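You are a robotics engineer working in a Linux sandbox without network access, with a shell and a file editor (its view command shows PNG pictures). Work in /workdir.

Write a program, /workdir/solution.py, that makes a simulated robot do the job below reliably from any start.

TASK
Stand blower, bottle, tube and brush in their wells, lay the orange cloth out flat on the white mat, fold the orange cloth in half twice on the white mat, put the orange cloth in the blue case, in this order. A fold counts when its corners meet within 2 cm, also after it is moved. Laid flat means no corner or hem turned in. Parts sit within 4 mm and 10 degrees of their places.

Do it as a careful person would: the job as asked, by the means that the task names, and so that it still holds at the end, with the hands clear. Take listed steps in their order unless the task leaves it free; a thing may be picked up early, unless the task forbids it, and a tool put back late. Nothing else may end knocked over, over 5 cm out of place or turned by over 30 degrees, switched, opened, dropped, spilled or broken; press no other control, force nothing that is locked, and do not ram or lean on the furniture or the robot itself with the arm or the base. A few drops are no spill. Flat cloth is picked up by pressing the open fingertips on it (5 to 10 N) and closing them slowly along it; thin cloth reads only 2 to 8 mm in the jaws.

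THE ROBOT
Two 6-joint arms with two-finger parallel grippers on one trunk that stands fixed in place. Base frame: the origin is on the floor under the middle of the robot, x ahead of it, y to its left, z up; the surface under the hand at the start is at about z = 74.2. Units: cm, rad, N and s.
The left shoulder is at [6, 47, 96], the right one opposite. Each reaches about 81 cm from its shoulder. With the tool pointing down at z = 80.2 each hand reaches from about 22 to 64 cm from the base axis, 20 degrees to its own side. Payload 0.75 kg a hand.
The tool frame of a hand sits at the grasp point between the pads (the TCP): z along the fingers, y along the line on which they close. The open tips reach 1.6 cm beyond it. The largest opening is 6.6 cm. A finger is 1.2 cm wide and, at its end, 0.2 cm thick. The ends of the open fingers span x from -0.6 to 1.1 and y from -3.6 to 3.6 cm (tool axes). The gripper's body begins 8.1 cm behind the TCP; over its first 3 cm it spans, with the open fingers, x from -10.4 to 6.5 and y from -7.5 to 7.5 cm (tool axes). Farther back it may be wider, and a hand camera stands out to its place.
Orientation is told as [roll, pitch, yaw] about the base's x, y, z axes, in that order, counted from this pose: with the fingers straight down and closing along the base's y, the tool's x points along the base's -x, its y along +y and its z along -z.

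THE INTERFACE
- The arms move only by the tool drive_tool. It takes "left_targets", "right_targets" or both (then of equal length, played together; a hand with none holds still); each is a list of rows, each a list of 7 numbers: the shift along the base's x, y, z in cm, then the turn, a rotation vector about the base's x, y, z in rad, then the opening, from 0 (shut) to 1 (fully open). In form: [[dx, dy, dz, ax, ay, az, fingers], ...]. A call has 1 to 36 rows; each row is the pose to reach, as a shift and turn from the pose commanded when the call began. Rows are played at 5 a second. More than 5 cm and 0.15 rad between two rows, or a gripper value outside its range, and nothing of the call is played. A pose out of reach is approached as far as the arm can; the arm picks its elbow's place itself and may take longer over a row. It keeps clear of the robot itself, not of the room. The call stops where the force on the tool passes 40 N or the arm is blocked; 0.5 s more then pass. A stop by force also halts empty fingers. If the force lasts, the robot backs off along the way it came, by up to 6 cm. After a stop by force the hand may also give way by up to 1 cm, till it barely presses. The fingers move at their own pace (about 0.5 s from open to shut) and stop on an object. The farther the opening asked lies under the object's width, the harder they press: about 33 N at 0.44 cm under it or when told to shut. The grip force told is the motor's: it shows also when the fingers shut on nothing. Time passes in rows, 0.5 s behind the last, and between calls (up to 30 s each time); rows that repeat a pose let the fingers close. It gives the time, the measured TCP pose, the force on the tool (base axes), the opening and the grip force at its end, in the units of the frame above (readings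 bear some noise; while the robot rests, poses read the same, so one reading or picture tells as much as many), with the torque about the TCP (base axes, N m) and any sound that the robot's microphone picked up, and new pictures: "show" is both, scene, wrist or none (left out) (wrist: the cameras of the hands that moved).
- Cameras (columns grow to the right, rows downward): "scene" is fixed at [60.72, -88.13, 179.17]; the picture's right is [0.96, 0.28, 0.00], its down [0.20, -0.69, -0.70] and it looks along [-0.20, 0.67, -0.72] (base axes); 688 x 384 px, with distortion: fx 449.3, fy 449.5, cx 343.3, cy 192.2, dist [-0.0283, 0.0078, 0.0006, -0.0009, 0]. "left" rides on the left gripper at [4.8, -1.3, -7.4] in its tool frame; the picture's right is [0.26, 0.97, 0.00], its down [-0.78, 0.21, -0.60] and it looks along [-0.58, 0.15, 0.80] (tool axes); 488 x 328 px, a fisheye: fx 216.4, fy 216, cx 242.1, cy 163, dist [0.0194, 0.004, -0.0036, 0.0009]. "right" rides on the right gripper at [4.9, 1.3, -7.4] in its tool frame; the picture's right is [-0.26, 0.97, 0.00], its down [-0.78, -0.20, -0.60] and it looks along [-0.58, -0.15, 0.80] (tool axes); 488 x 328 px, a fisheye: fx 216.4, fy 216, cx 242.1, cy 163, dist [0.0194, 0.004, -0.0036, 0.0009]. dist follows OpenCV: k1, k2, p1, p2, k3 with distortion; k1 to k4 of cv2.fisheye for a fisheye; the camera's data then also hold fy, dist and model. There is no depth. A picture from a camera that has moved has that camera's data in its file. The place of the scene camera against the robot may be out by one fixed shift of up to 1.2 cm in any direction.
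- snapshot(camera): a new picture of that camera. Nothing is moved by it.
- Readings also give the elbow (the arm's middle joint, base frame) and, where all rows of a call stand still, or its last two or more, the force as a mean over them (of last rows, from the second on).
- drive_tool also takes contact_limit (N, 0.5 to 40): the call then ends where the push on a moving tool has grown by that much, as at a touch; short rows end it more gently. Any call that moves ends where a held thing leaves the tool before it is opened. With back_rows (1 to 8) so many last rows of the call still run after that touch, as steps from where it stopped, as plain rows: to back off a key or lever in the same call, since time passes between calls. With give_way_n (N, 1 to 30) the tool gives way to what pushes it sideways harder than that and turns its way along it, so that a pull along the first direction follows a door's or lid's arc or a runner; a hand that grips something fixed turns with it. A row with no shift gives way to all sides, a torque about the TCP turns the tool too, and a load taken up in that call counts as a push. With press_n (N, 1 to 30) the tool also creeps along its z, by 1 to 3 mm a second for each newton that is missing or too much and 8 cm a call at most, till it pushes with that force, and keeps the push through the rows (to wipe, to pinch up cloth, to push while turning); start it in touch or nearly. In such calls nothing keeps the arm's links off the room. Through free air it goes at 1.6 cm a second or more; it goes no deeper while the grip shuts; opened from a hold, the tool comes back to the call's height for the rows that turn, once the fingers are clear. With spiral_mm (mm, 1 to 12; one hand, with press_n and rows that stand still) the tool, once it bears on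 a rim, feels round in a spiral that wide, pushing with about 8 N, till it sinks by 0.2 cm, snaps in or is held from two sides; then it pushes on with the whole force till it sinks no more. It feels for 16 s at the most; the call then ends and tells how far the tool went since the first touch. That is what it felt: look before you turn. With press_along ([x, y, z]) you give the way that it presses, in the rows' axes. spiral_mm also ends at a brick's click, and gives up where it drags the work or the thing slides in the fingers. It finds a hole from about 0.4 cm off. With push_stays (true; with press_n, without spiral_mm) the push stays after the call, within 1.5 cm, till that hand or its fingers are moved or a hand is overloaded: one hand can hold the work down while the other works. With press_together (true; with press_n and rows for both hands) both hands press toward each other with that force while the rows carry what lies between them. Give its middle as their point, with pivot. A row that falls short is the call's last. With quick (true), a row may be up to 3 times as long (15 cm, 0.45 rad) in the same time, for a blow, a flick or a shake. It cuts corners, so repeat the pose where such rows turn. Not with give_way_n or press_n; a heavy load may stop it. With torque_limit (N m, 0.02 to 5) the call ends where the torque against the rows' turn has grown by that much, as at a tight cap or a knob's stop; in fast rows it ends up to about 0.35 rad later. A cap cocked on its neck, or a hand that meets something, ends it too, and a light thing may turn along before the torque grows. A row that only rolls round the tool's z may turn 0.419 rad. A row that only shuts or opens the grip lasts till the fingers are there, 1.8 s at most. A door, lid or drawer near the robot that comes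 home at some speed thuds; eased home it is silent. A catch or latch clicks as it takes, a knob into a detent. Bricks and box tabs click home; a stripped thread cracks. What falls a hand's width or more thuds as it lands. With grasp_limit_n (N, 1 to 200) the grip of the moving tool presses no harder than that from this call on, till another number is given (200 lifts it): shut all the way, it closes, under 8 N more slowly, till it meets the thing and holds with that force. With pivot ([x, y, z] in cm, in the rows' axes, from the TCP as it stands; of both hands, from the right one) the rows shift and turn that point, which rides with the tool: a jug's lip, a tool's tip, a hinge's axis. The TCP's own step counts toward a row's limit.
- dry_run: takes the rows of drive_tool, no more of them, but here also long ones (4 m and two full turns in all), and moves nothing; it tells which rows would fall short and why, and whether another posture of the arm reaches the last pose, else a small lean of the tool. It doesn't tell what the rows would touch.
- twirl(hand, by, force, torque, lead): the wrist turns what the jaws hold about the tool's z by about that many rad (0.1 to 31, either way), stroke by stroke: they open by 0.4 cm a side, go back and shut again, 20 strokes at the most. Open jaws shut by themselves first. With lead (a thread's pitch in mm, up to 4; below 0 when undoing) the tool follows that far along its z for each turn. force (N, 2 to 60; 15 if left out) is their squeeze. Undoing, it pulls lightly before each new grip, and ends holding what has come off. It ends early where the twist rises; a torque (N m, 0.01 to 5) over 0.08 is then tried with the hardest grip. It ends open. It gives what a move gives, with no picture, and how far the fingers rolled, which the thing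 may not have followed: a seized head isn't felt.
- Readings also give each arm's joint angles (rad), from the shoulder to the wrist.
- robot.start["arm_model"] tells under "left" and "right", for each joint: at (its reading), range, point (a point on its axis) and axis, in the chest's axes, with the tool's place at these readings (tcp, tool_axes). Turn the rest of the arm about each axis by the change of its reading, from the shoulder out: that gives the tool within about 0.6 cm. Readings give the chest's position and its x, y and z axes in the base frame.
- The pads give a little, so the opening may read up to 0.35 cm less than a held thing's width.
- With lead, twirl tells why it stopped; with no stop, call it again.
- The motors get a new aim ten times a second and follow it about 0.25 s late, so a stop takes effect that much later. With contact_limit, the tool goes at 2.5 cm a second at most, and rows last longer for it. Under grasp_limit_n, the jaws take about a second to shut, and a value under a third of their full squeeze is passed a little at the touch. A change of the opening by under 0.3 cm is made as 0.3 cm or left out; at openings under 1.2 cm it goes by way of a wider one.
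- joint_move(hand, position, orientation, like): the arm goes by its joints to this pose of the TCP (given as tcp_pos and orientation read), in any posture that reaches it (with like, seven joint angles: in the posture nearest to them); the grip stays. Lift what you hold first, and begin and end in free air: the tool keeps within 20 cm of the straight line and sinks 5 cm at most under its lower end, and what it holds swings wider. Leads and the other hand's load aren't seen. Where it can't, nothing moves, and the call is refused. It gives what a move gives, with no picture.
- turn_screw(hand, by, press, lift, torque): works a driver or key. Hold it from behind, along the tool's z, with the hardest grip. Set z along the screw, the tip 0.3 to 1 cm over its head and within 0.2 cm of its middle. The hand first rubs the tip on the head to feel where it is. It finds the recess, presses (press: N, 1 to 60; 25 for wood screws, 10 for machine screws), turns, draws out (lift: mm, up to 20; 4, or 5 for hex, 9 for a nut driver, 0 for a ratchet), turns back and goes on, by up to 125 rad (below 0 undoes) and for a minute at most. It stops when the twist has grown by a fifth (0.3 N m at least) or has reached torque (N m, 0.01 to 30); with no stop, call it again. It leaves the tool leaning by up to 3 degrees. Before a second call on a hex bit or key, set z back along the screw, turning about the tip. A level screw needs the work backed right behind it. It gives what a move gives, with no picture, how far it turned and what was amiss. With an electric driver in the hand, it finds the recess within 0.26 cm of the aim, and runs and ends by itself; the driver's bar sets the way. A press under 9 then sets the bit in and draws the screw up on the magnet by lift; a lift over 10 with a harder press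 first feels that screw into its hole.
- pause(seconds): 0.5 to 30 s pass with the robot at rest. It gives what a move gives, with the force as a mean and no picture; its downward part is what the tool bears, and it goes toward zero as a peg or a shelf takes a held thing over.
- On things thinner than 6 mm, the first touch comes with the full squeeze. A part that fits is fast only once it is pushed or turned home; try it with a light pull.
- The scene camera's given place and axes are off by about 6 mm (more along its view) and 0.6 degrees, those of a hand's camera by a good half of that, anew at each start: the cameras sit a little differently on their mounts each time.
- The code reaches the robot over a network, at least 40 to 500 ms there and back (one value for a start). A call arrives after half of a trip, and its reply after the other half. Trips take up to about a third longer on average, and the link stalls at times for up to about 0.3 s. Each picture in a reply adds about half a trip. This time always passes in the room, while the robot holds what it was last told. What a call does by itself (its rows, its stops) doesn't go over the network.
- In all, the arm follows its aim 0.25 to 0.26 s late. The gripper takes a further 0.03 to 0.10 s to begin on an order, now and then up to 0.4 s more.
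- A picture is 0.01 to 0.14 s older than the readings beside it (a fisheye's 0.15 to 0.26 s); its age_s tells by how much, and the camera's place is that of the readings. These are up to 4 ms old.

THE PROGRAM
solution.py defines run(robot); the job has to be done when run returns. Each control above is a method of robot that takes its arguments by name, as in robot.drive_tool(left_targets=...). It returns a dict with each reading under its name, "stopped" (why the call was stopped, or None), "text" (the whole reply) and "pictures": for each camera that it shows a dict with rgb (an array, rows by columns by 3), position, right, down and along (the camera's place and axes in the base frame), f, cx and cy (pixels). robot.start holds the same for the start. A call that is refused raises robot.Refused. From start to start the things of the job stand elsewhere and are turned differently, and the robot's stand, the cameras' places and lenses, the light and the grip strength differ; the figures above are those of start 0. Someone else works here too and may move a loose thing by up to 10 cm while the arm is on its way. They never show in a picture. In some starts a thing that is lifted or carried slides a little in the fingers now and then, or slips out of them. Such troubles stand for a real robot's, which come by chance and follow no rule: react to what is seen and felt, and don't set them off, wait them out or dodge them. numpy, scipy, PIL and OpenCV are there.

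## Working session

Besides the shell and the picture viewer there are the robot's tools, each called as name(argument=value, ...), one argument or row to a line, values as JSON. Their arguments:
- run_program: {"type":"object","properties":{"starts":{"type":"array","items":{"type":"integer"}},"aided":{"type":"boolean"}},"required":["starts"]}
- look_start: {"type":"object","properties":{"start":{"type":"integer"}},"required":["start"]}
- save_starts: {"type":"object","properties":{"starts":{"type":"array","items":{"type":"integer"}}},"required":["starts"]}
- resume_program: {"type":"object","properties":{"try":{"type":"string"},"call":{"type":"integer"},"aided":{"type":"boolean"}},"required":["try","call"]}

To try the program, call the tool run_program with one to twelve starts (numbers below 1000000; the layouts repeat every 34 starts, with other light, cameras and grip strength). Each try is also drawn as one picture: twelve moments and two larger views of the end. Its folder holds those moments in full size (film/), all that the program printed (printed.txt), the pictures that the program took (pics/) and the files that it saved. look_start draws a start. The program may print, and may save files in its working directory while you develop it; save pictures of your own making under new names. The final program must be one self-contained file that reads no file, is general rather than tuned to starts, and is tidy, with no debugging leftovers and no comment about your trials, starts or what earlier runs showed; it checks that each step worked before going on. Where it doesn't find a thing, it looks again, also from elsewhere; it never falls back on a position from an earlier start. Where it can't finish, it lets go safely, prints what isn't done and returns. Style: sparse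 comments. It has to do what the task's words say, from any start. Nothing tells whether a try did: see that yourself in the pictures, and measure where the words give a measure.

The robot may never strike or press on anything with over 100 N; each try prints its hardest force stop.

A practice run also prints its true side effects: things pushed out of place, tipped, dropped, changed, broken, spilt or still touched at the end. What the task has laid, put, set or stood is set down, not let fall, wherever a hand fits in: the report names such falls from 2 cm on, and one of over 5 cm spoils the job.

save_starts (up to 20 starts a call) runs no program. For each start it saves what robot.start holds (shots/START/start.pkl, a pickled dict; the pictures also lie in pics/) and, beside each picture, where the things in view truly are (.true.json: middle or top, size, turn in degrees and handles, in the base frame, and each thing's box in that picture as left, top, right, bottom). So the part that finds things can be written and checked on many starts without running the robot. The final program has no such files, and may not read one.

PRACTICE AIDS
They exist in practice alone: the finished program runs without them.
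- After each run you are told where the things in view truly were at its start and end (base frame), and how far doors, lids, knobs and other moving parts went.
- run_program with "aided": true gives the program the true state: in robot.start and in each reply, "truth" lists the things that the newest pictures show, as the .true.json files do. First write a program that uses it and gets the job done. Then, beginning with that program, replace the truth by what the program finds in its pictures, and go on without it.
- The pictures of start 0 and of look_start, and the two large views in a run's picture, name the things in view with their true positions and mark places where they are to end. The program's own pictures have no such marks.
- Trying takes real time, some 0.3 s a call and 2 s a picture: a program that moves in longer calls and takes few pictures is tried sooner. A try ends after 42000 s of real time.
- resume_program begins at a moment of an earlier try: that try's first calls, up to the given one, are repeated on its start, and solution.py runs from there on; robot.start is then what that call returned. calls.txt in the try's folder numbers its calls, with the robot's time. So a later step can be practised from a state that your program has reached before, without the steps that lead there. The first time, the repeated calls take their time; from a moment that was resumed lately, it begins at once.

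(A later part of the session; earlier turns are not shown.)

View /workdir/v/a.png

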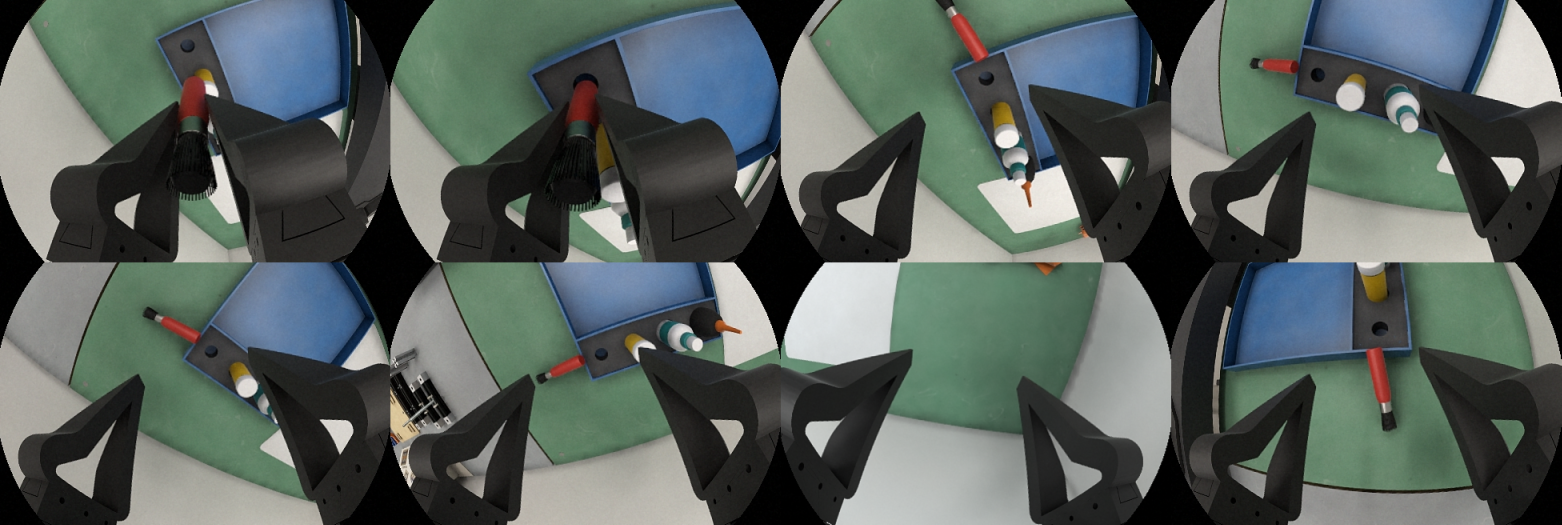

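```bash
cd /workdir && ls && wc -l src/*.py dev.py e15.py notes.py && cat build.sh && cat src/a_core.py
```

```text
build.sh
cal1.pkl
cal1.py
cal13.pkl
cal2.py
cam0.py
dev.py
e1.py
e10.py
e11.py
e12.py
e13.py
e14.py
e15.py
e2.py
e3.py
e4.py
e5.py
e6.py
e7.py
e8.py
e9.py
kin0.py
lib.py
notes.py
pics
runs
shots
show.sh
solution.py
src
src_bak1
start0
t.py
t2.py
v
  644 src/a_core.py
   90 src/b_survey.py
  217 src/c_things.py
  458 src/d_items.py
   87 src/e_outline.py
  202 src/f_cloth.py
  199 dev.py
   15 e15.py
   10 notes.py
 1922 total
#!/bin/bash
# usage: build.sh [experiment.py]
cd /workdir
if [ -n "$1" ]; then cat src/[a-y]_*.py dev.py "$1" > solution.py; else cat src/[a-z]_*.py | grep -v "#D$" > solution.py; fi
cat src/[a-y]_*.py dev.py > lib.py
python3 -c "import ast;ast.parse(open('solution.py').read())"
"""Packs a cleaning kit: four items into their wells, then a cloth, spread and folded twice, into the case."""
import copy
import itertools

import cv2
import numpy as np
from scipy import ndimage, optimize
from scipy.spatial.transform import Rotation

TABLE_Z, MAT_Z = 74.0, 74.2
MAT_HALF = 19.5
NEAR_EDGE, FAR_WALL, SIDE_WALL = -23.5, 31.5, 61.5  # the table's bounds, from the middle of the mat
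UP = np.array([0.0, 0.0, 1.0])
TOOL_DOWN = np.diag([-1.0, 1.0, -1.0])
JOINTS = [0, 1, 3, 4, 5, 6]
FULL_OPEN = 6.6
HAND_LENGTH, EASY_REACH = 21.6, 57.5
TIP = np.array([0.26, 0.0, 1.6])


class Trouble(Exception):
    """A step that cannot be done."""


class OutOfReach(Trouble):
    pass


# ---------------------------------------------------------------- geometry

def rot(vector):
    return cv2.Rodrigues(np.asarray(vector, float))[0]


def rotvec(matrix):
    return Rotation.from_matrix(matrix).as_rotvec()


def orthonormal(matrix):
    u, _, v = np.linalg.svd(np.asarray(matrix, float))
    return u @ v


def norm(v):
    return np.linalg.norm(v, axis=-1)


def unit(v):
    v = np.asarray(v, float)
    return v / (norm(v)[..., None] + 1e-12)


def at_height(xy, z):
    xy = np.asarray(xy, float)
    return np.concatenate([xy[..., :2], np.broadcast_to(z, xy.shape[:-1])[..., None]], -1)


def heading(angle):
    return np.array([np.cos(angle), np.sin(angle), 0.0])


def bearing(v):
    return np.arctan2(v[1], v[0])


def cross(a, b):
    return a[..., 0] * b[..., 1] - a[..., 1] * b[..., 0]


def wrap(angle, period=2 * np.pi):
    return (angle + period / 2) % period - period / 2


def attitude(yaw, tilt=0.0, roll=0.0):
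    """Fingers down, swung by tilt towards the bearing yaw, then rolled about their own axis."""
    return rot(UP * yaw) @ rot([0, -tilt, 0]) @ rot(UP * roll) @ TOOL_DOWN


def sample(image, uv):
    uv = np.asarray(uv, np.float32)
    flat = uv.reshape(-1, 1, 2) if uv.ndim != 3 else uv
    out = cv2.remap(image, flat, None, cv2.INTER_LINEAR, borderValue=(np.nan,) * 4)
    return out.reshape(uv.shape[:-1] + image.shape[2:])


def peak(profile, score=None):
    """Sub-sample place and height of each row's maximum."""
    score = np.nan_to_num(profile if score is None else score)
    rows = np.arange(len(profile))
    j = np.clip(score.argmax(1), 1, profile.shape[1] - 2)
    a, b, c = (np.nan_to_num(profile[rows, j + k]) for k in (-1, 0, 1))
    shift = np.clip(0.5 * (a - c) / np.minimum(a - 2 * b + c, -1e-6), -1, 1)
    return j + shift, np.where((b >= a) & (b >= c), score[rows, j], 0)


# ---------------------------------------------------------------- cameras

BLACK, WHITE, GREEN, TEAL, YELLOW, ORANGE, RED, BLUE = range(8)
# each colour as it is lit plainly, with a sheen, and in shade
PALETTE = np.array([[(32, 32, 32)] * 3, [(130, 130, 130)] * 3, [(82, 116, 95), (82, 116, 95), (40, 58, 46)],
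                    [(35, 105, 102), (110, 152, 150), (32, 58, 56)], [(137, 115, 29), (190, 172, 100), (70, 58, 18)],
                    [(165, 88, 38), (190, 125, 85), (80, 42, 18)], [(100, 38, 32), (150, 90, 84), (55, 24, 21)],
                    [(70, 105, 155), (110, 135, 170), (25, 45, 75)]], np.float32)


def tint(rgb):
    level = rgb.mean(-1, keepdims=True)
    return np.concatenate([(rgb - level) / (3 * level + 12), 0.08 * np.log(np.clip(level, 32, 130))], -1)


def likeness(rgb):
    """How much each pixel is of each colour of the palette."""
    tints = tint(PALETTE).reshape(-1, 4)
    score = (tint(rgb) @ tints.T - 0.5 * norm(tints) ** 2) / 0.03**2
    score = np.exp(score.reshape(rgb.shape[:-1] + PALETTE.shape[:2]).max(-1) - score.max(-1, keepdims=True))
    return score / score.sum(-1, keepdims=True)


class View:
    """A picture with the pose of its camera."""

    def __init__(self, picture):
        self.rgb = picture["rgb"]
        self.p = np.array(picture["position"], float)
        self.R = orthonormal(np.array([picture["right"], picture["down"], picture["along"]]).T)
        self.f = np.array([picture["f"], picture.get("fy", picture["f"])])
        self.c = np.array([picture["cx"], picture["cy"]])
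        self.dist = np.r_[picture.get("dist", []), np.zeros(5)]
        self.fisheye = picture.get("model") == "fisheye"
        self.white = np.ones(3)
        self.hidden = None

    def placed(self, p, R):
        view = copy.copy(self)
        view.p, view.R = p, R
        return view

    def project(self, points):
        X = (np.asarray(points, float) - self.p) @ self.R
        k = self.dist
        if self.fisheye:
            r = np.hypot(X[..., 0], X[..., 1]) + 1e-9
            t = np.minimum(np.arctan2(r, X[..., 2]), 1.6)
            bent = t * (1 + t**2 * (k[0] + t**2 * (k[1] + t**2 * (k[2] + t**2 * k[3]))))
            return X[..., :2] * (bent / r)[..., None] * self.f + self.c
        depth = np.maximum(X[..., 2], 1.0)
        x, y = np.clip(X[..., 0] / depth, -2, 2), np.clip(X[..., 1] / depth, -2, 2)
        r2 = x * x + y * y
        s = 1 + r2 * (k[0] + r2 * (k[1] + r2 * k[4]))
        return np.stack([x * s + 2 * k[2] * x * y + k[3] * (r2 + 2 * x * x),
                         y * s + k[2] * (r2 + 2 * y * y) + 2 * k[3] * x * y], -1) * self.f + self.c

    def rays(self, uv):
        m = (np.asarray(uv, float) - self.c) / self.f
        k = self.dist
        if self.fisheye:
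            t = r = norm(m) + 1e-9
            for _ in range(5):
                t = r / (1 + t**2 * (k[0] + t**2 * (k[1] + t**2 * (k[2] + t**2 * k[3]))))
            return np.concatenate([m * (np.sin(t) / r)[..., None], np.cos(t)[..., None]], -1) @ self.R.T
        x, y = m[..., 0], m[..., 1]
        for _ in range(5):
            r2 = x * x + y * y
            s = 1 + r2 * (k[0] + r2 * (k[1] + r2 * k[4]))
            x, y = ((m[..., 0] - 2 * k[2] * x * y - k[3] * (r2 + 2 * x * x)) / s,
                    (m[..., 1] - k[2] * (r2 + 2 * y * y) - 2 * k[3] * x * y) / s)
        return unit(np.stack([x, y, np.ones_like(x)], -1)) @ self.R.T

    def on_plane(self, uv, z):
        ray = self.rays(uv)
        return self.p + ray * ((z - self.p[2]) / np.minimum(ray[..., 2], -1e-3))[..., None]

    def colours(self, blur=0.7):
        rgb = cv2.GaussianBlur(self.rgb.astype(np.float32), (0, 0), blur) / self.white.astype(np.float32)
        if self.hidden is not None:
            rgb[self.hidden] = np.nan
        return rgb

    def across(self, points, tangents, reach):
        """Pixel strips that cross an outline from its left to its right."""
        uv = self.project(points)
        t = unit(self.project(points + 0.02 * unit(tangents)) - uv)
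        normal = np.c_[-t[:, 1], t[:, 0]]
        steps = np.arange(-reach, reach + 0.1, 0.5)
        return uv, normal, steps, uv[:, None] + normal[:, None] * steps[None, :, None]

    def edges(self, points, outward, colours, reach):
        """Looks near these points for where their colours end; gives which were found, the pixels and normals."""
        uv, normal, steps, strips = self.across(points, np.cross(outward, points - self.p), reach + 4)
        rgb = sample(self.colours(0.5), strips)
        change = norm(rgb[:, 10:-6] - rgb[:, 6:-10])
        ends = (change > 7) & (change >= ndimage.maximum_filter1d(change, 3))
        if colours is not None:
            inner, outer = rgb[:, 4:-12] + 4, rgb[:, 12:-4] + 4
            brighter = np.log(inner.mean(-1) / outer.mean(-1)) * np.where(colours == BLACK, -1, 1)[:, None]
            richer = ((tint(inner) - tint(outer))[..., :3] * unit(tint(PALETTE[colours, :1])[..., :3])).sum(-1)
            ends &= np.where(colours[:, None] <= WHITE, brighter > 0.12, richer > 0.02)
        j, height = peak(change, np.where(ends, np.sqrt(change) * (1 - 0.05 * np.abs(steps[8:-8])), 0))
        return height > 0, uv + normal * (steps[8] + 0.5 * j)[:, None], normal


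def greenness(rgb):
    return (rgb[..., 1] - rgb[..., 0]) / (rgb.sum(-1) + 20)


class Grid:
    """A top view of a level plane; rows run along x and columns along y."""

    def __init__(self, centre, half, step):
        half = np.broadcast_to(half, 2)
        self.step = step
        self.origin = np.asarray(centre[:2], float) - half
        self.shape = tuple(int(round(2 * h / step)) + 1 for h in half)
        self.xy = self.origin + step * np.stack(np.indices(self.shape), -1)

    def draw(self, view, image, z):
        return sample(image, view.project(at_height(self.xy, z)))

    def cell(self, xy):
        return (np.asarray(xy)[..., :2] - self.origin) / self.step


# ---------------------------------------------------------------- the mat as a landmark

class Mat:
    def __init__(self, centre, yaw):
        self.centre, self.yaw = at_height(centre, MAT_Z), yaw
        self.R = rot(UP * yaw)
        along = np.arange(-17, 17.1)
        sides = [heading(yaw + k * np.pi / 2) for k in range(4)]
        self.edge = np.vstack([self.centre + MAT_HALF * n + np.outer(along, np.cross(n, UP)) for n in sides])
        self.tangent = np.repeat([np.cross(n, UP) for n in sides], len(along), 0)

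    def point(self, x, y, z=0.0):
        return self.centre + self.R @ np.array([x, y, z], float)

    def local(self, points):
        return (at_height(points, MAT_Z) - self.centre) @ self.R[:, :2]

    def ground(self, points):
        return np.where(np.abs(self.local(points)).max(-1) < MAT_HALF, MAT_Z, TABLE_Z)

    def on_table(self, points, margin=0.0):
        x, y = np.moveaxis(self.local(points), -1, 0)
        return (x > NEAR_EDGE + margin) & (x < FAR_WALL - margin) & (np.abs(y) < SIDE_WALL - margin)

    @classmethod
    def find(cls, views):
        """The best match of a white square in a green surround, or None."""
        grid = Grid((48, 0), (50, 60), 0.5)
        evidence = np.zeros((2,) + grid.shape, np.float32)
        for view in views:
            top = np.nan_to_num(grid.draw(view, view.colours(), MAT_Z))
            green = (greenness(top) > 0.075) & (top[..., 1] > top[..., 2])
            white = ~green & (top.min(-1) > 0.7 * top.max(-1)) & (top.min(-1) > 0.62 * np.percentile(top.min(-1), 95))
            evidence += np.array([white, green]) * (1.0 if view.fisheye else 2.0)
        offsets = Grid((0, 0), 30, 0.5).xy
        best = (0.0, None, None)
        for yaw in np.radians(np.arange(-44, 46, 2)):
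            reach = np.abs(offsets @ rot(UP * yaw)[:2, :2]).max(-1)
            inner = ((reach > MAT_HALF - 4) & (reach < MAT_HALF)).astype(np.float32)
            outer = ((reach > MAT_HALF) & (reach < MAT_HALF + 3)).astype(np.float32)
            sums = [cv2.filter2D(evidence[0] - evidence[1], -1, k / k.sum(), borderType=cv2.BORDER_CONSTANT)
                    for k in (inner, -outer)]
            score = np.minimum(sums[0], -sums[1]) + 0.5 * (sums[0] - sums[1])
            i = np.unravel_index(score.argmax(), score.shape)
            if score[i] > best[0]:
                best = (score[i], grid.xy[i], yaw)
        return cls(best[1], best[2]) if best[0] > 0.5 else None

    def edges_in(self, view, reach):
        """Edge points of the mat, the pixels where they show, and the edge normals there."""
        uv, normal, steps, strips = view.across(self.edge, self.tangent, reach + 4)
        rgb = sample(view.colours(), strips)
        red, green = rgb[..., 0], greenness(rgb)
        fits = ((green[:, :-12] - green[:, 12:] > 0.05) & (green[:, :-12] > 0.07) & (np.abs(green[:, 12:]) < 0.07)
                & (red[:, 12:] > 1.5 * red[:, :-12]) & (red[:, :-12] > 15) & (rgb[:, :-12, 1] > rgb[:, :-12, 2]))
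        rise = red[:, 8:-4] - red[:, 4:-8]
        j, height = peak(rise, np.where(fits, rise, 0))
        found = height > 8
        return self.edge[found], (uv + normal * (steps[6] + 0.5 * j)[:, None])[found], normal[found]

    def white_in(self, view):
        inside = self.centre + 0.85 * (self.edge - self.centre)
        rgb = sample(view.rgb.astype(np.float32), view.project(inside))
        rgb = rgb[(rgb.min(-1) > 70) & (rgb.min(-1) > 0.7 * rgb.max(-1)) & (rgb.max(-1) < 250)]
        return rgb / rgb.mean(-1, keepdims=True)


def finger_outline():
    """Points and tangents on the outline of the open fingertips, in tool axes."""
    runs = (([-0.22, 3.33, 1.59], [0.74, 3.33, 1.59], np.linspace(0.25, 0.75, 6), -1),
            ([-0.22, 3.33, 1.59], [-0.574, 3.425, 0.59], np.linspace(0.3, 3, 10), 1),
            ([0.74, 3.586, 1.59], [0.947, 4.005, 0.59], np.linspace(0.3, 2.5, 10), -1))
    points, tangents = [], []
    for side in (-1, 1):
        for a, b, steps, sense in runs:
            a, b = np.multiply(a, [1, side, 1]), np.multiply(b, [1, side, 1])
            points += [a + (b - a) * t for t in steps]
            tangents += [(b - a) * sense * side] * len(steps)
    return np.array(points), np.array(tangents)


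# ---------------------------------------------------------------- one arm

class Arm:
    """Kinematics, calibration and motion of one arm. Poses are true TCP poses unless named nominal."""

    # joint zeros, base shift, base tilt, link lengths, camera shift, camera turn, tool shift
    PRIOR = np.r_[0.04, 0.015, 0.015, [0.04] * 3, 2.0, 2.0, 0.6, [0.01] * 2, [0.2] * 2, [0.5] * 3, [0.006] * 3, [0.05] * 3]
    FRICTION = np.array([2.0, 19.5, 5.5, 2.0, 3.5, 1.0]) / 1000

    def __init__(self, rig, name):
        self.rig, self.name = rig, name
        self.side = 1 if name == "left" else -1
        start = rig.reading
        model = start["arm_model"][name]
        chest, axes = np.array(start["chest position"]), orthonormal(np.array(start["chest axes"]).T)
        self.q0 = np.array(model["at"])[JOINTS]
        self.limits = np.array(model["range"])[JOINTS]
        self.points = chest + np.array(model["point"])[JOINTS] @ axes.T
        self.axes = unit(np.array(model["axis"])[JOINTS]) @ axes.T
        self.p0, self.R0 = chest + axes @ model["tcp"], axes @ orthonormal(np.array(model["tool_axes"]).T)
        self.shoulder = self.points[1]
        self.errors = np.zeros(len(self.PRIOR))
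        self.play = np.zeros(6)
        self.grip = 1.0
        self.white = np.ones(3)
        self.hidden = None
        self.mount = None
        self.sightings = []
        self.finger_edges = None

    # -- model

    @property
    def q(self):
        return np.array(self.rig.reading[self.name + "_joint angles"])[JOINTS]

    @property
    def opening(self):
< truncated lines 395-415 >
...and axes of the joints."""
        e = self.errors if errors is None else errors
        R = rot([e[9], e[10], 0])
        t = self.shoulder - R @ self.shoulder + e[6:9]
        points, axes = np.empty((6, 3)), np.empty((6, 3))
        for i in range(6):
            if i in (2, 3):
                t = t + R @ unit(self.points[i] - self.points[i - 1]) * e[9 + i]
            points[i], axes[i] = R @ self.points[i] + t, R @ self.axes[i]
            R = R @ rot(self.axes[i] * (q[i] + e[i] - self.q0[i]))
            t = points[i] - R @ self.points[i]
        return R @ (self.p0 + self.R0 @ e[19:22]) + t, R @ self.R0, points, axes

    def nominal(self, q):
        return self.forward(q, np.zeros_like(self.errors))[:2]

    def inverse(self, p, R, q=None):
        """Joint readings for a pose, well inside the joints' ranges, or None."""
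        if q is None:
            yaw = bearing(p - 20 * R[:, 2] - self.shoulder)
            roll = rotvec(attitude(yaw).T @ R)[2]
            q = np.array([-self.side * yaw, 0.3, 1.3, 0, 1.2, roll * np.sign(self.axes[5] @ self.R0[:, 2])])
        low, high = self.limits[:, 0] + 0.08, self.limits[:, 1] - 0.08
        low[2] = 0.45
        for _ in range(25):
            now, turn, points, axes = self.forward(q)
            miss = np.r_[p - now, 20 * rotvec(R @ turn.T)]
            if np.abs(miss).max() < 0.005:
                return q
            J = np.vstack([np.cross(axes, now - points).T, 20 * axes.T])
            step = np.linalg.solve(J.T @ J + 0.05 * np.eye(6), J.T @ miss)
            q = np.clip(q + step * min(1, 0.5 / np.abs(step).max()), low, high)
        return None

    def leaning(self, tip, closing, leans):
        """The first of these leans (level vectors, rad) that leaves the arm an easy reach, else the best."""
        tilts = norm(leans)[:, None]
        along = unit(leans) * np.sin(tilts) - UP * np.cos(tilts)
        wrist = tip - HAND_LENGTH * along - self.shoulder - self.errors[6:9]
        reach = norm(wrist) + 0.25 * np.maximum(0.0, -wrist[:, 2])
        best = np.argmin(np.maximum(reach, EASY_REACH))
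        z = along[best]
        y = unit(np.cross(z, heading(closing + np.pi / 2)))
        R = np.array([np.cross(y, z), y, z]).T
        return (tip - R @ TIP, R), reach[best]

    def hand(self, tip, closing, lean=np.zeros(3)):
        """A pose with the fingertips at tip and tool y along the bearing closing, leaning out as far as the reach needs."""
        outward = heading(bearing(tip - self.shoulder))
        return self.leaning(tip, closing, lean + np.outer(np.linspace(0, 1.3, 200), outward))[0]

    def level_hand(self, tip, closing, lean=np.zeros(3)):
        """As hand, but with both fingertips at one height; None where no such pose reaches."""
        across = heading(closing + np.pi / 2)
        outward = across * np.sign(across @ (tip - self.shoulder))
        pose, reach = self.leaning(tip, closing, np.outer(np.arange(lean @ outward, 0.76, 0.02), outward))
        return pose if reach < EASY_REACH + 0.8 else None

    def reach(self, pose):
        """How far the wrist lies from the shoulder."""
        p, R = pose
        return norm(p + R @ TIP - HAND_LENGTH * R[:, 2] - self.shoulder - self.errors[6:9])

    def reaches(self, *poses):
        """Whether these poses keep the elbow and the wrist bent."""
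        return all(self.reach(pose) < EASY_REACH + 0.8 and (q := self.inverse(*pose)) is not None and q[4] > 0.17 for pose in poses)

    def camera(self, p, R, errors=None):
        e = self.errors if errors is None else errors
        return p + R @ (self.mount[0] + e[13:16]), R @ rot(e[16:19]) @ self.mount[1]

    def view(self, reading):
        view = View(reading["pictures"][self.name])
        view.q = np.array(reading[self.name + "_joint angles"])[JOINTS]
        view.opening = reading[self.name + "_opening"]
        view.white = self.white
        view.hidden = self.hidden if view.opening > FULL_OPEN - 0.15 else None
        p, R = self.nominal(view.q)
        if self.mount is None:
            self.mount = R.T @ (view.p - p), R.T @ view.R
        # the camera's given place is finer than the joint readings
        _, _, points, axes = self.forward(view.q, np.zeros_like(self.errors))
        J = np.vstack([np.cross(axes, view.p - points).T, 20 * axes.T])
        miss = np.r_[view.p - p - R @ self.mount[0], 20 * rotvec(view.R @ (R @ self.mount[1]).T)]
        view.q = view.q + np.linalg.solve(J.T @ J + 25 * np.eye(6), J.T @ miss)
        return self.corrected(view)

    def corrected(self, view, errors=None):
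        tool = self.forward(view.q, errors)[:2]
        view = view.placed(*self.camera(*tool, errors))
        view.tool = tool
        return view

    # -- calibration

    def fit(self, scale):
        def misses(e):
            parts = [e / self.PRIOR * scale]
            for view, (points, pixels, normal) in self.sightings:
                parts.append(0.5 * ((self.corrected(view, e).project(points) - pixels) * normal).sum(1))
            if self.finger_edges:
                view, points, pixels, normal = self.finger_edges
                seen = view.placed(*self.camera(np.zeros(3), np.eye(3), e)).project(points)
                parts.append(0.7 * ((seen - pixels) * normal).sum(1))
            return np.concatenate(parts)

        for _ in range(3):
            r = misses(self.errors)
            J = np.array([misses(self.errors + d) - r for d in np.diag(self.PRIOR * 0.01)]).T / 0.01
            weight = 1 / (1 + (r / scale) ** 2)
            weight[:len(self.PRIOR)] = 1
            self.errors = self.errors - self.PRIOR * np.linalg.solve(J.T * weight @ J, J.T * weight @ r)
        return np.median(np.abs(r[len(self.PRIOR):])) * 2

    def calibrate(self, views, mat):
        """Fits the arm's errors to the mat's edges and the outline of the fingers; gives the miss in pixels."""
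        backdrop = np.percentile([view.rgb.mean(-1) for view in views], 80, axis=0).astype(np.float32)
        backdrop = cv2.GaussianBlur(backdrop, (0, 0), 0.7)
        outline, tangents = finger_outline()
        for reach in (45, 25, 12, 5, 3):
            self.sightings = [(view, mat.edges_in(self.corrected(view), reach)) for view in views]
            if reach < 30:
                in_hand = views[0].placed(*self.camera(np.zeros(3), np.eye(3)))
                uv, normal, steps, strips = in_hand.across(outline, tangents, reach + 1)
                grey = sample(backdrop, strips)
                j, height = peak(grey[:, 4:] - grey[:, :-4])
                found = height > 8
                pixels = uv + normal * (steps[2] + 0.5 * j)[:, None]
                self.finger_edges = views[0], outline[found], pixels[found], normal[found]
            miss = self.fit(reach / 10)
        blobs = ndimage.label(backdrop < 0.4 * np.percentile(backdrop, 90))[0]
        rim = np.r_[blobs[-1], blobs[:, 0], blobs[:, -1]]
        self.hidden = ndimage.binary_dilation(ndimage.binary_fill_holes(np.isin(blobs, rim[rim > 0])), iterations=3)
        whites = np.vstack([mat.white_in(self.corrected(view)) for view in views])
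        if len(whites) > 20:
            self.white = np.median(whites, 0)
        return miss if sum(len(s[1][0]) for s in self.sightings) > 150 else np.inf

    # -- motion

    def lead(self, q, play):
        """How far the joints must be told past q to get there against sag and friction."""
        _, _, points, _ = self.forward(q)
        arm = norm((0.45 * points[2] + 0.55 * points[5] - self.shoulder)[:2])
        return q + self.FRICTION * play - np.array([0, 0.0006 * arm, 0, 0, 0, 0])

    def sweep(self, start, end, shares):
        """Poses on the way between two, swung about the shoulder and with the wrist kept off its stop."""
        ends = []
        for p, R in (start, end):
            yaw = bearing(p - self.shoulder)
            R = rot(-UP * yaw) @ R
            lean = unit(np.cross(R[:, 2], UP)) * np.arccos(np.clip(-R[2, 2], -1, 1))
            ends.append(np.r_[yaw, norm((p - self.shoulder)[:2]), p[2], lean, rotvec(rot(-lean) @ R @ TOOL_DOWN)[2]])
        change = ends[1] - ends[0]
        if abs(wrap(change[-1])) < 0.6:
            change[-1] = wrap(change[-1])
        return [(at_height(self.shoulder + x[1] * heading(x[0]), x[2]), rot(UP * x[0]) @ rot(x[3:6]) @ attitude(x[6]))
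                for x in ends[0] + np.outer(shares, change)]

    def passes(self, start, end):
        return self.reaches(*self.sweep(start, end, np.linspace(0.1, 0.9, 9)))

    def rows(self, poses, grips):
        """Rows of drive_tool that take the true tool through these poses, with the joints and their play at the end."""
        q, play = self.q, self.play
        p0, R0 = self.nominal(self.lead(q, play))
        rows, last = [], np.zeros(6)
        for (p, R), grip in zip(poses, grips):
            ahead = self.inverse(p, R, q)
            if ahead is None:
                raise OutOfReach(f"the {self.name} hand cannot reach {np.round(p)}")
            play = np.clip(play + (ahead - q) / np.maximum(0.15 * self.FRICTION, 0.001), -1, 1)
            q = ahead
            p, R = self.nominal(self.lead(q, play))
            step = np.r_[p - p0, rotvec(R @ R0.T)] - last
            last = last + step / max(1, norm(step[:3]) / 4.9, norm(step[3:]) / 0.145)
            rows.append([*map(float, last), float(grip)])
        return rows, q, play


class Rig:
    """The robot: both arms, their cameras and the scene camera."""

    def __init__(self, robot):
        self.robot = robot
        self.reading = robot.start
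        self.left, self.right = Arm(self, "left"), Arm(self, "right")
        self.arms = self.left, self.right
        self.scene_pose = None
        self.scene_white = np.ones(3)

    def call(self, tool, **arguments):
        try:
            reply = getattr(self.robot, tool)(**arguments)
        except self.robot.Refused as refusal:
            raise Trouble(f"{tool} was refused: {refusal}") from refusal
        self.reading = {**self.reading, **reply}
        return reply

    def look(self, arm):
        return arm.view({**self.reading, **self.call("snapshot", camera=arm.name)})

    def scene(self, reply=None):
        view = View((reply or self.call("snapshot", camera="scene"))["pictures"]["scene"])
        view.white = self.scene_white
        return view.placed(*self.scene_pose) if self.scene_pose else view

    def follow(self, paths, grips=None, rest=1, **options):
        """Plays equally long lists of poses, one for each arm; gives the reason for a stop, if any."""
        grips = grips or {}
        paths = {arm: list(path) + [path[-1]] * rest for arm, path in paths.items()}
        count = len(next(iter(paths.values())))
        openings = {arm: np.r_[np.linspace(arm.grip, grips.get(arm, arm.grip), count - rest + 1)[1:],
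                               [grips.get(arm, arm.grip)] * rest] for arm in paths}
        for arm, path in paths.items():
            if count > 36:
                arm.rows(path, openings[arm])
        for part in np.array_split(np.arange(count), -(-count // 36)):
            before = {arm: arm.q for arm in paths}
            plans = {arm: arm.rows([path[i] for i in part], openings[arm][part]) for arm, path in paths.items()}
            reply = self.call("drive_tool", **{arm.name + "_targets": plan[0] for arm, plan in plans.items()}, **options)
            for arm, (_, q, play) in plans.items():
                # a joint that has not moved has only taken up play
                taken_up = np.clip(play + (q - arm.q) / arm.FRICTION, -1, 1)
                arm.play = play if reply["stopped"] else np.where(np.abs(arm.q - before[arm]) > 0.005, play, taken_up)
                arm.grip = openings[arm][part[-1]]
            if reply["stopped"]:
                return reply["stopped"]
        return None

    def move(self, routes, grips=None, step=2.5, rest=1, **options):
        """Sweeps each arm through its list of poses, all in step."""
        def rows_for(arm, leg):
            poses = arm.sweep(*routes[arm][leg:leg + 2], np.linspace(0, 1, 7))
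            return 6 * max(max(norm(b[0] - a[0]) / step, norm(rotvec(b[1] @ a[1].T)) / min(0.1, 0.06 * step))
                           for a, b in zip(poses, poses[1:]))

        routes = {arm: [arm.pose] + list(route) for arm, route in routes.items()}
        paths = {arm: [] for arm in routes}
        for leg in range(len(next(iter(routes.values()))) - 1):
            shares = np.linspace(0, 1, int(max(rows_for(arm, leg) for arm in routes)) + 2)[1:]
            for arm, route in routes.items():
                paths[arm] += arm.sweep(*route[leg:leg + 2], shares)
        return self.follow(paths, grips, rest, **options)

    def trace(self, routes, grips=None, step=2.0, rest=1, leans=None, **options):
        """Moves the fingertips through lists of (point, bearing of closing), all in step."""
        nodes, leans = {}, {**dict.fromkeys(routes, np.zeros(3)), **(leans or {})}
        for arm, route in routes.items():
            closing = route[0][1] + wrap(bearing(arm.pose[1][:, 1]) - route[0][1])
            nodes[arm] = np.array([[*arm.tip, closing]] + [[*point, angle] for point, angle in route])
        misfit = {arm: rotvec(arm.pose[1] @ arm.hand(n[0, :3], n[0, 3], leans[arm])[1].T) for arm, n in nodes.items()}
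        rows = np.max([np.maximum(norm(np.diff(n[:, :3], axis=0)) / step, np.abs(np.diff(n[:, 3])) / 0.09)
                       for n in nodes.values()], axis=0)
        rows[0] = max(rows[0], max(norm(m) for m in misfit.values()) / 0.08, 1)
        marks = np.r_[0, np.cumsum(rows)]
        times = np.linspace(0, marks[-1], int(marks[-1]) + 2)[1:]
        paths = {arm: [] for arm in routes}
        for arm, n in nodes.items():
            for time in times:
                node = np.array([np.interp(time, marks, column) for column in n.T])
                R = rot(misfit[arm] * max(0, 1 - time / marks[1])) @ arm.hand(node[:3], node[3], leans[arm])[1]
                paths[arm].append((node[:3] - R @ TIP, R))
        return self.follow(paths, grips, rest, **options)

    def go(self, arm, *poses, grip=None, **options):
        return self.move({arm: poses}, None if grip is None else {arm: grip}, **options)

    def lower(self, arm, pose, heights, **options):
        """Comes down towards a pose in stages, each of which corrects what friction left of the last."""
        for height in heights:
            if self.go(arm, (pose[0] + height * UP, pose[1]), step=0.8, **options):
                return False
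        return True

    def fingers(self, grips, rows=2, **options):
        """Sets the openings and leaves the arms as they are."""
        targets = {arm.name + "_targets": [[0.0] * 6 + [float(g)] for g in np.r_[np.linspace(arm.grip, grip, rows + 1)[1:], grip]]
                   for arm, grip in grips.items()}
        for arm, grip in grips.items():
            arm.grip = grip
        return self.call("drive_tool", **targets, **options)
```

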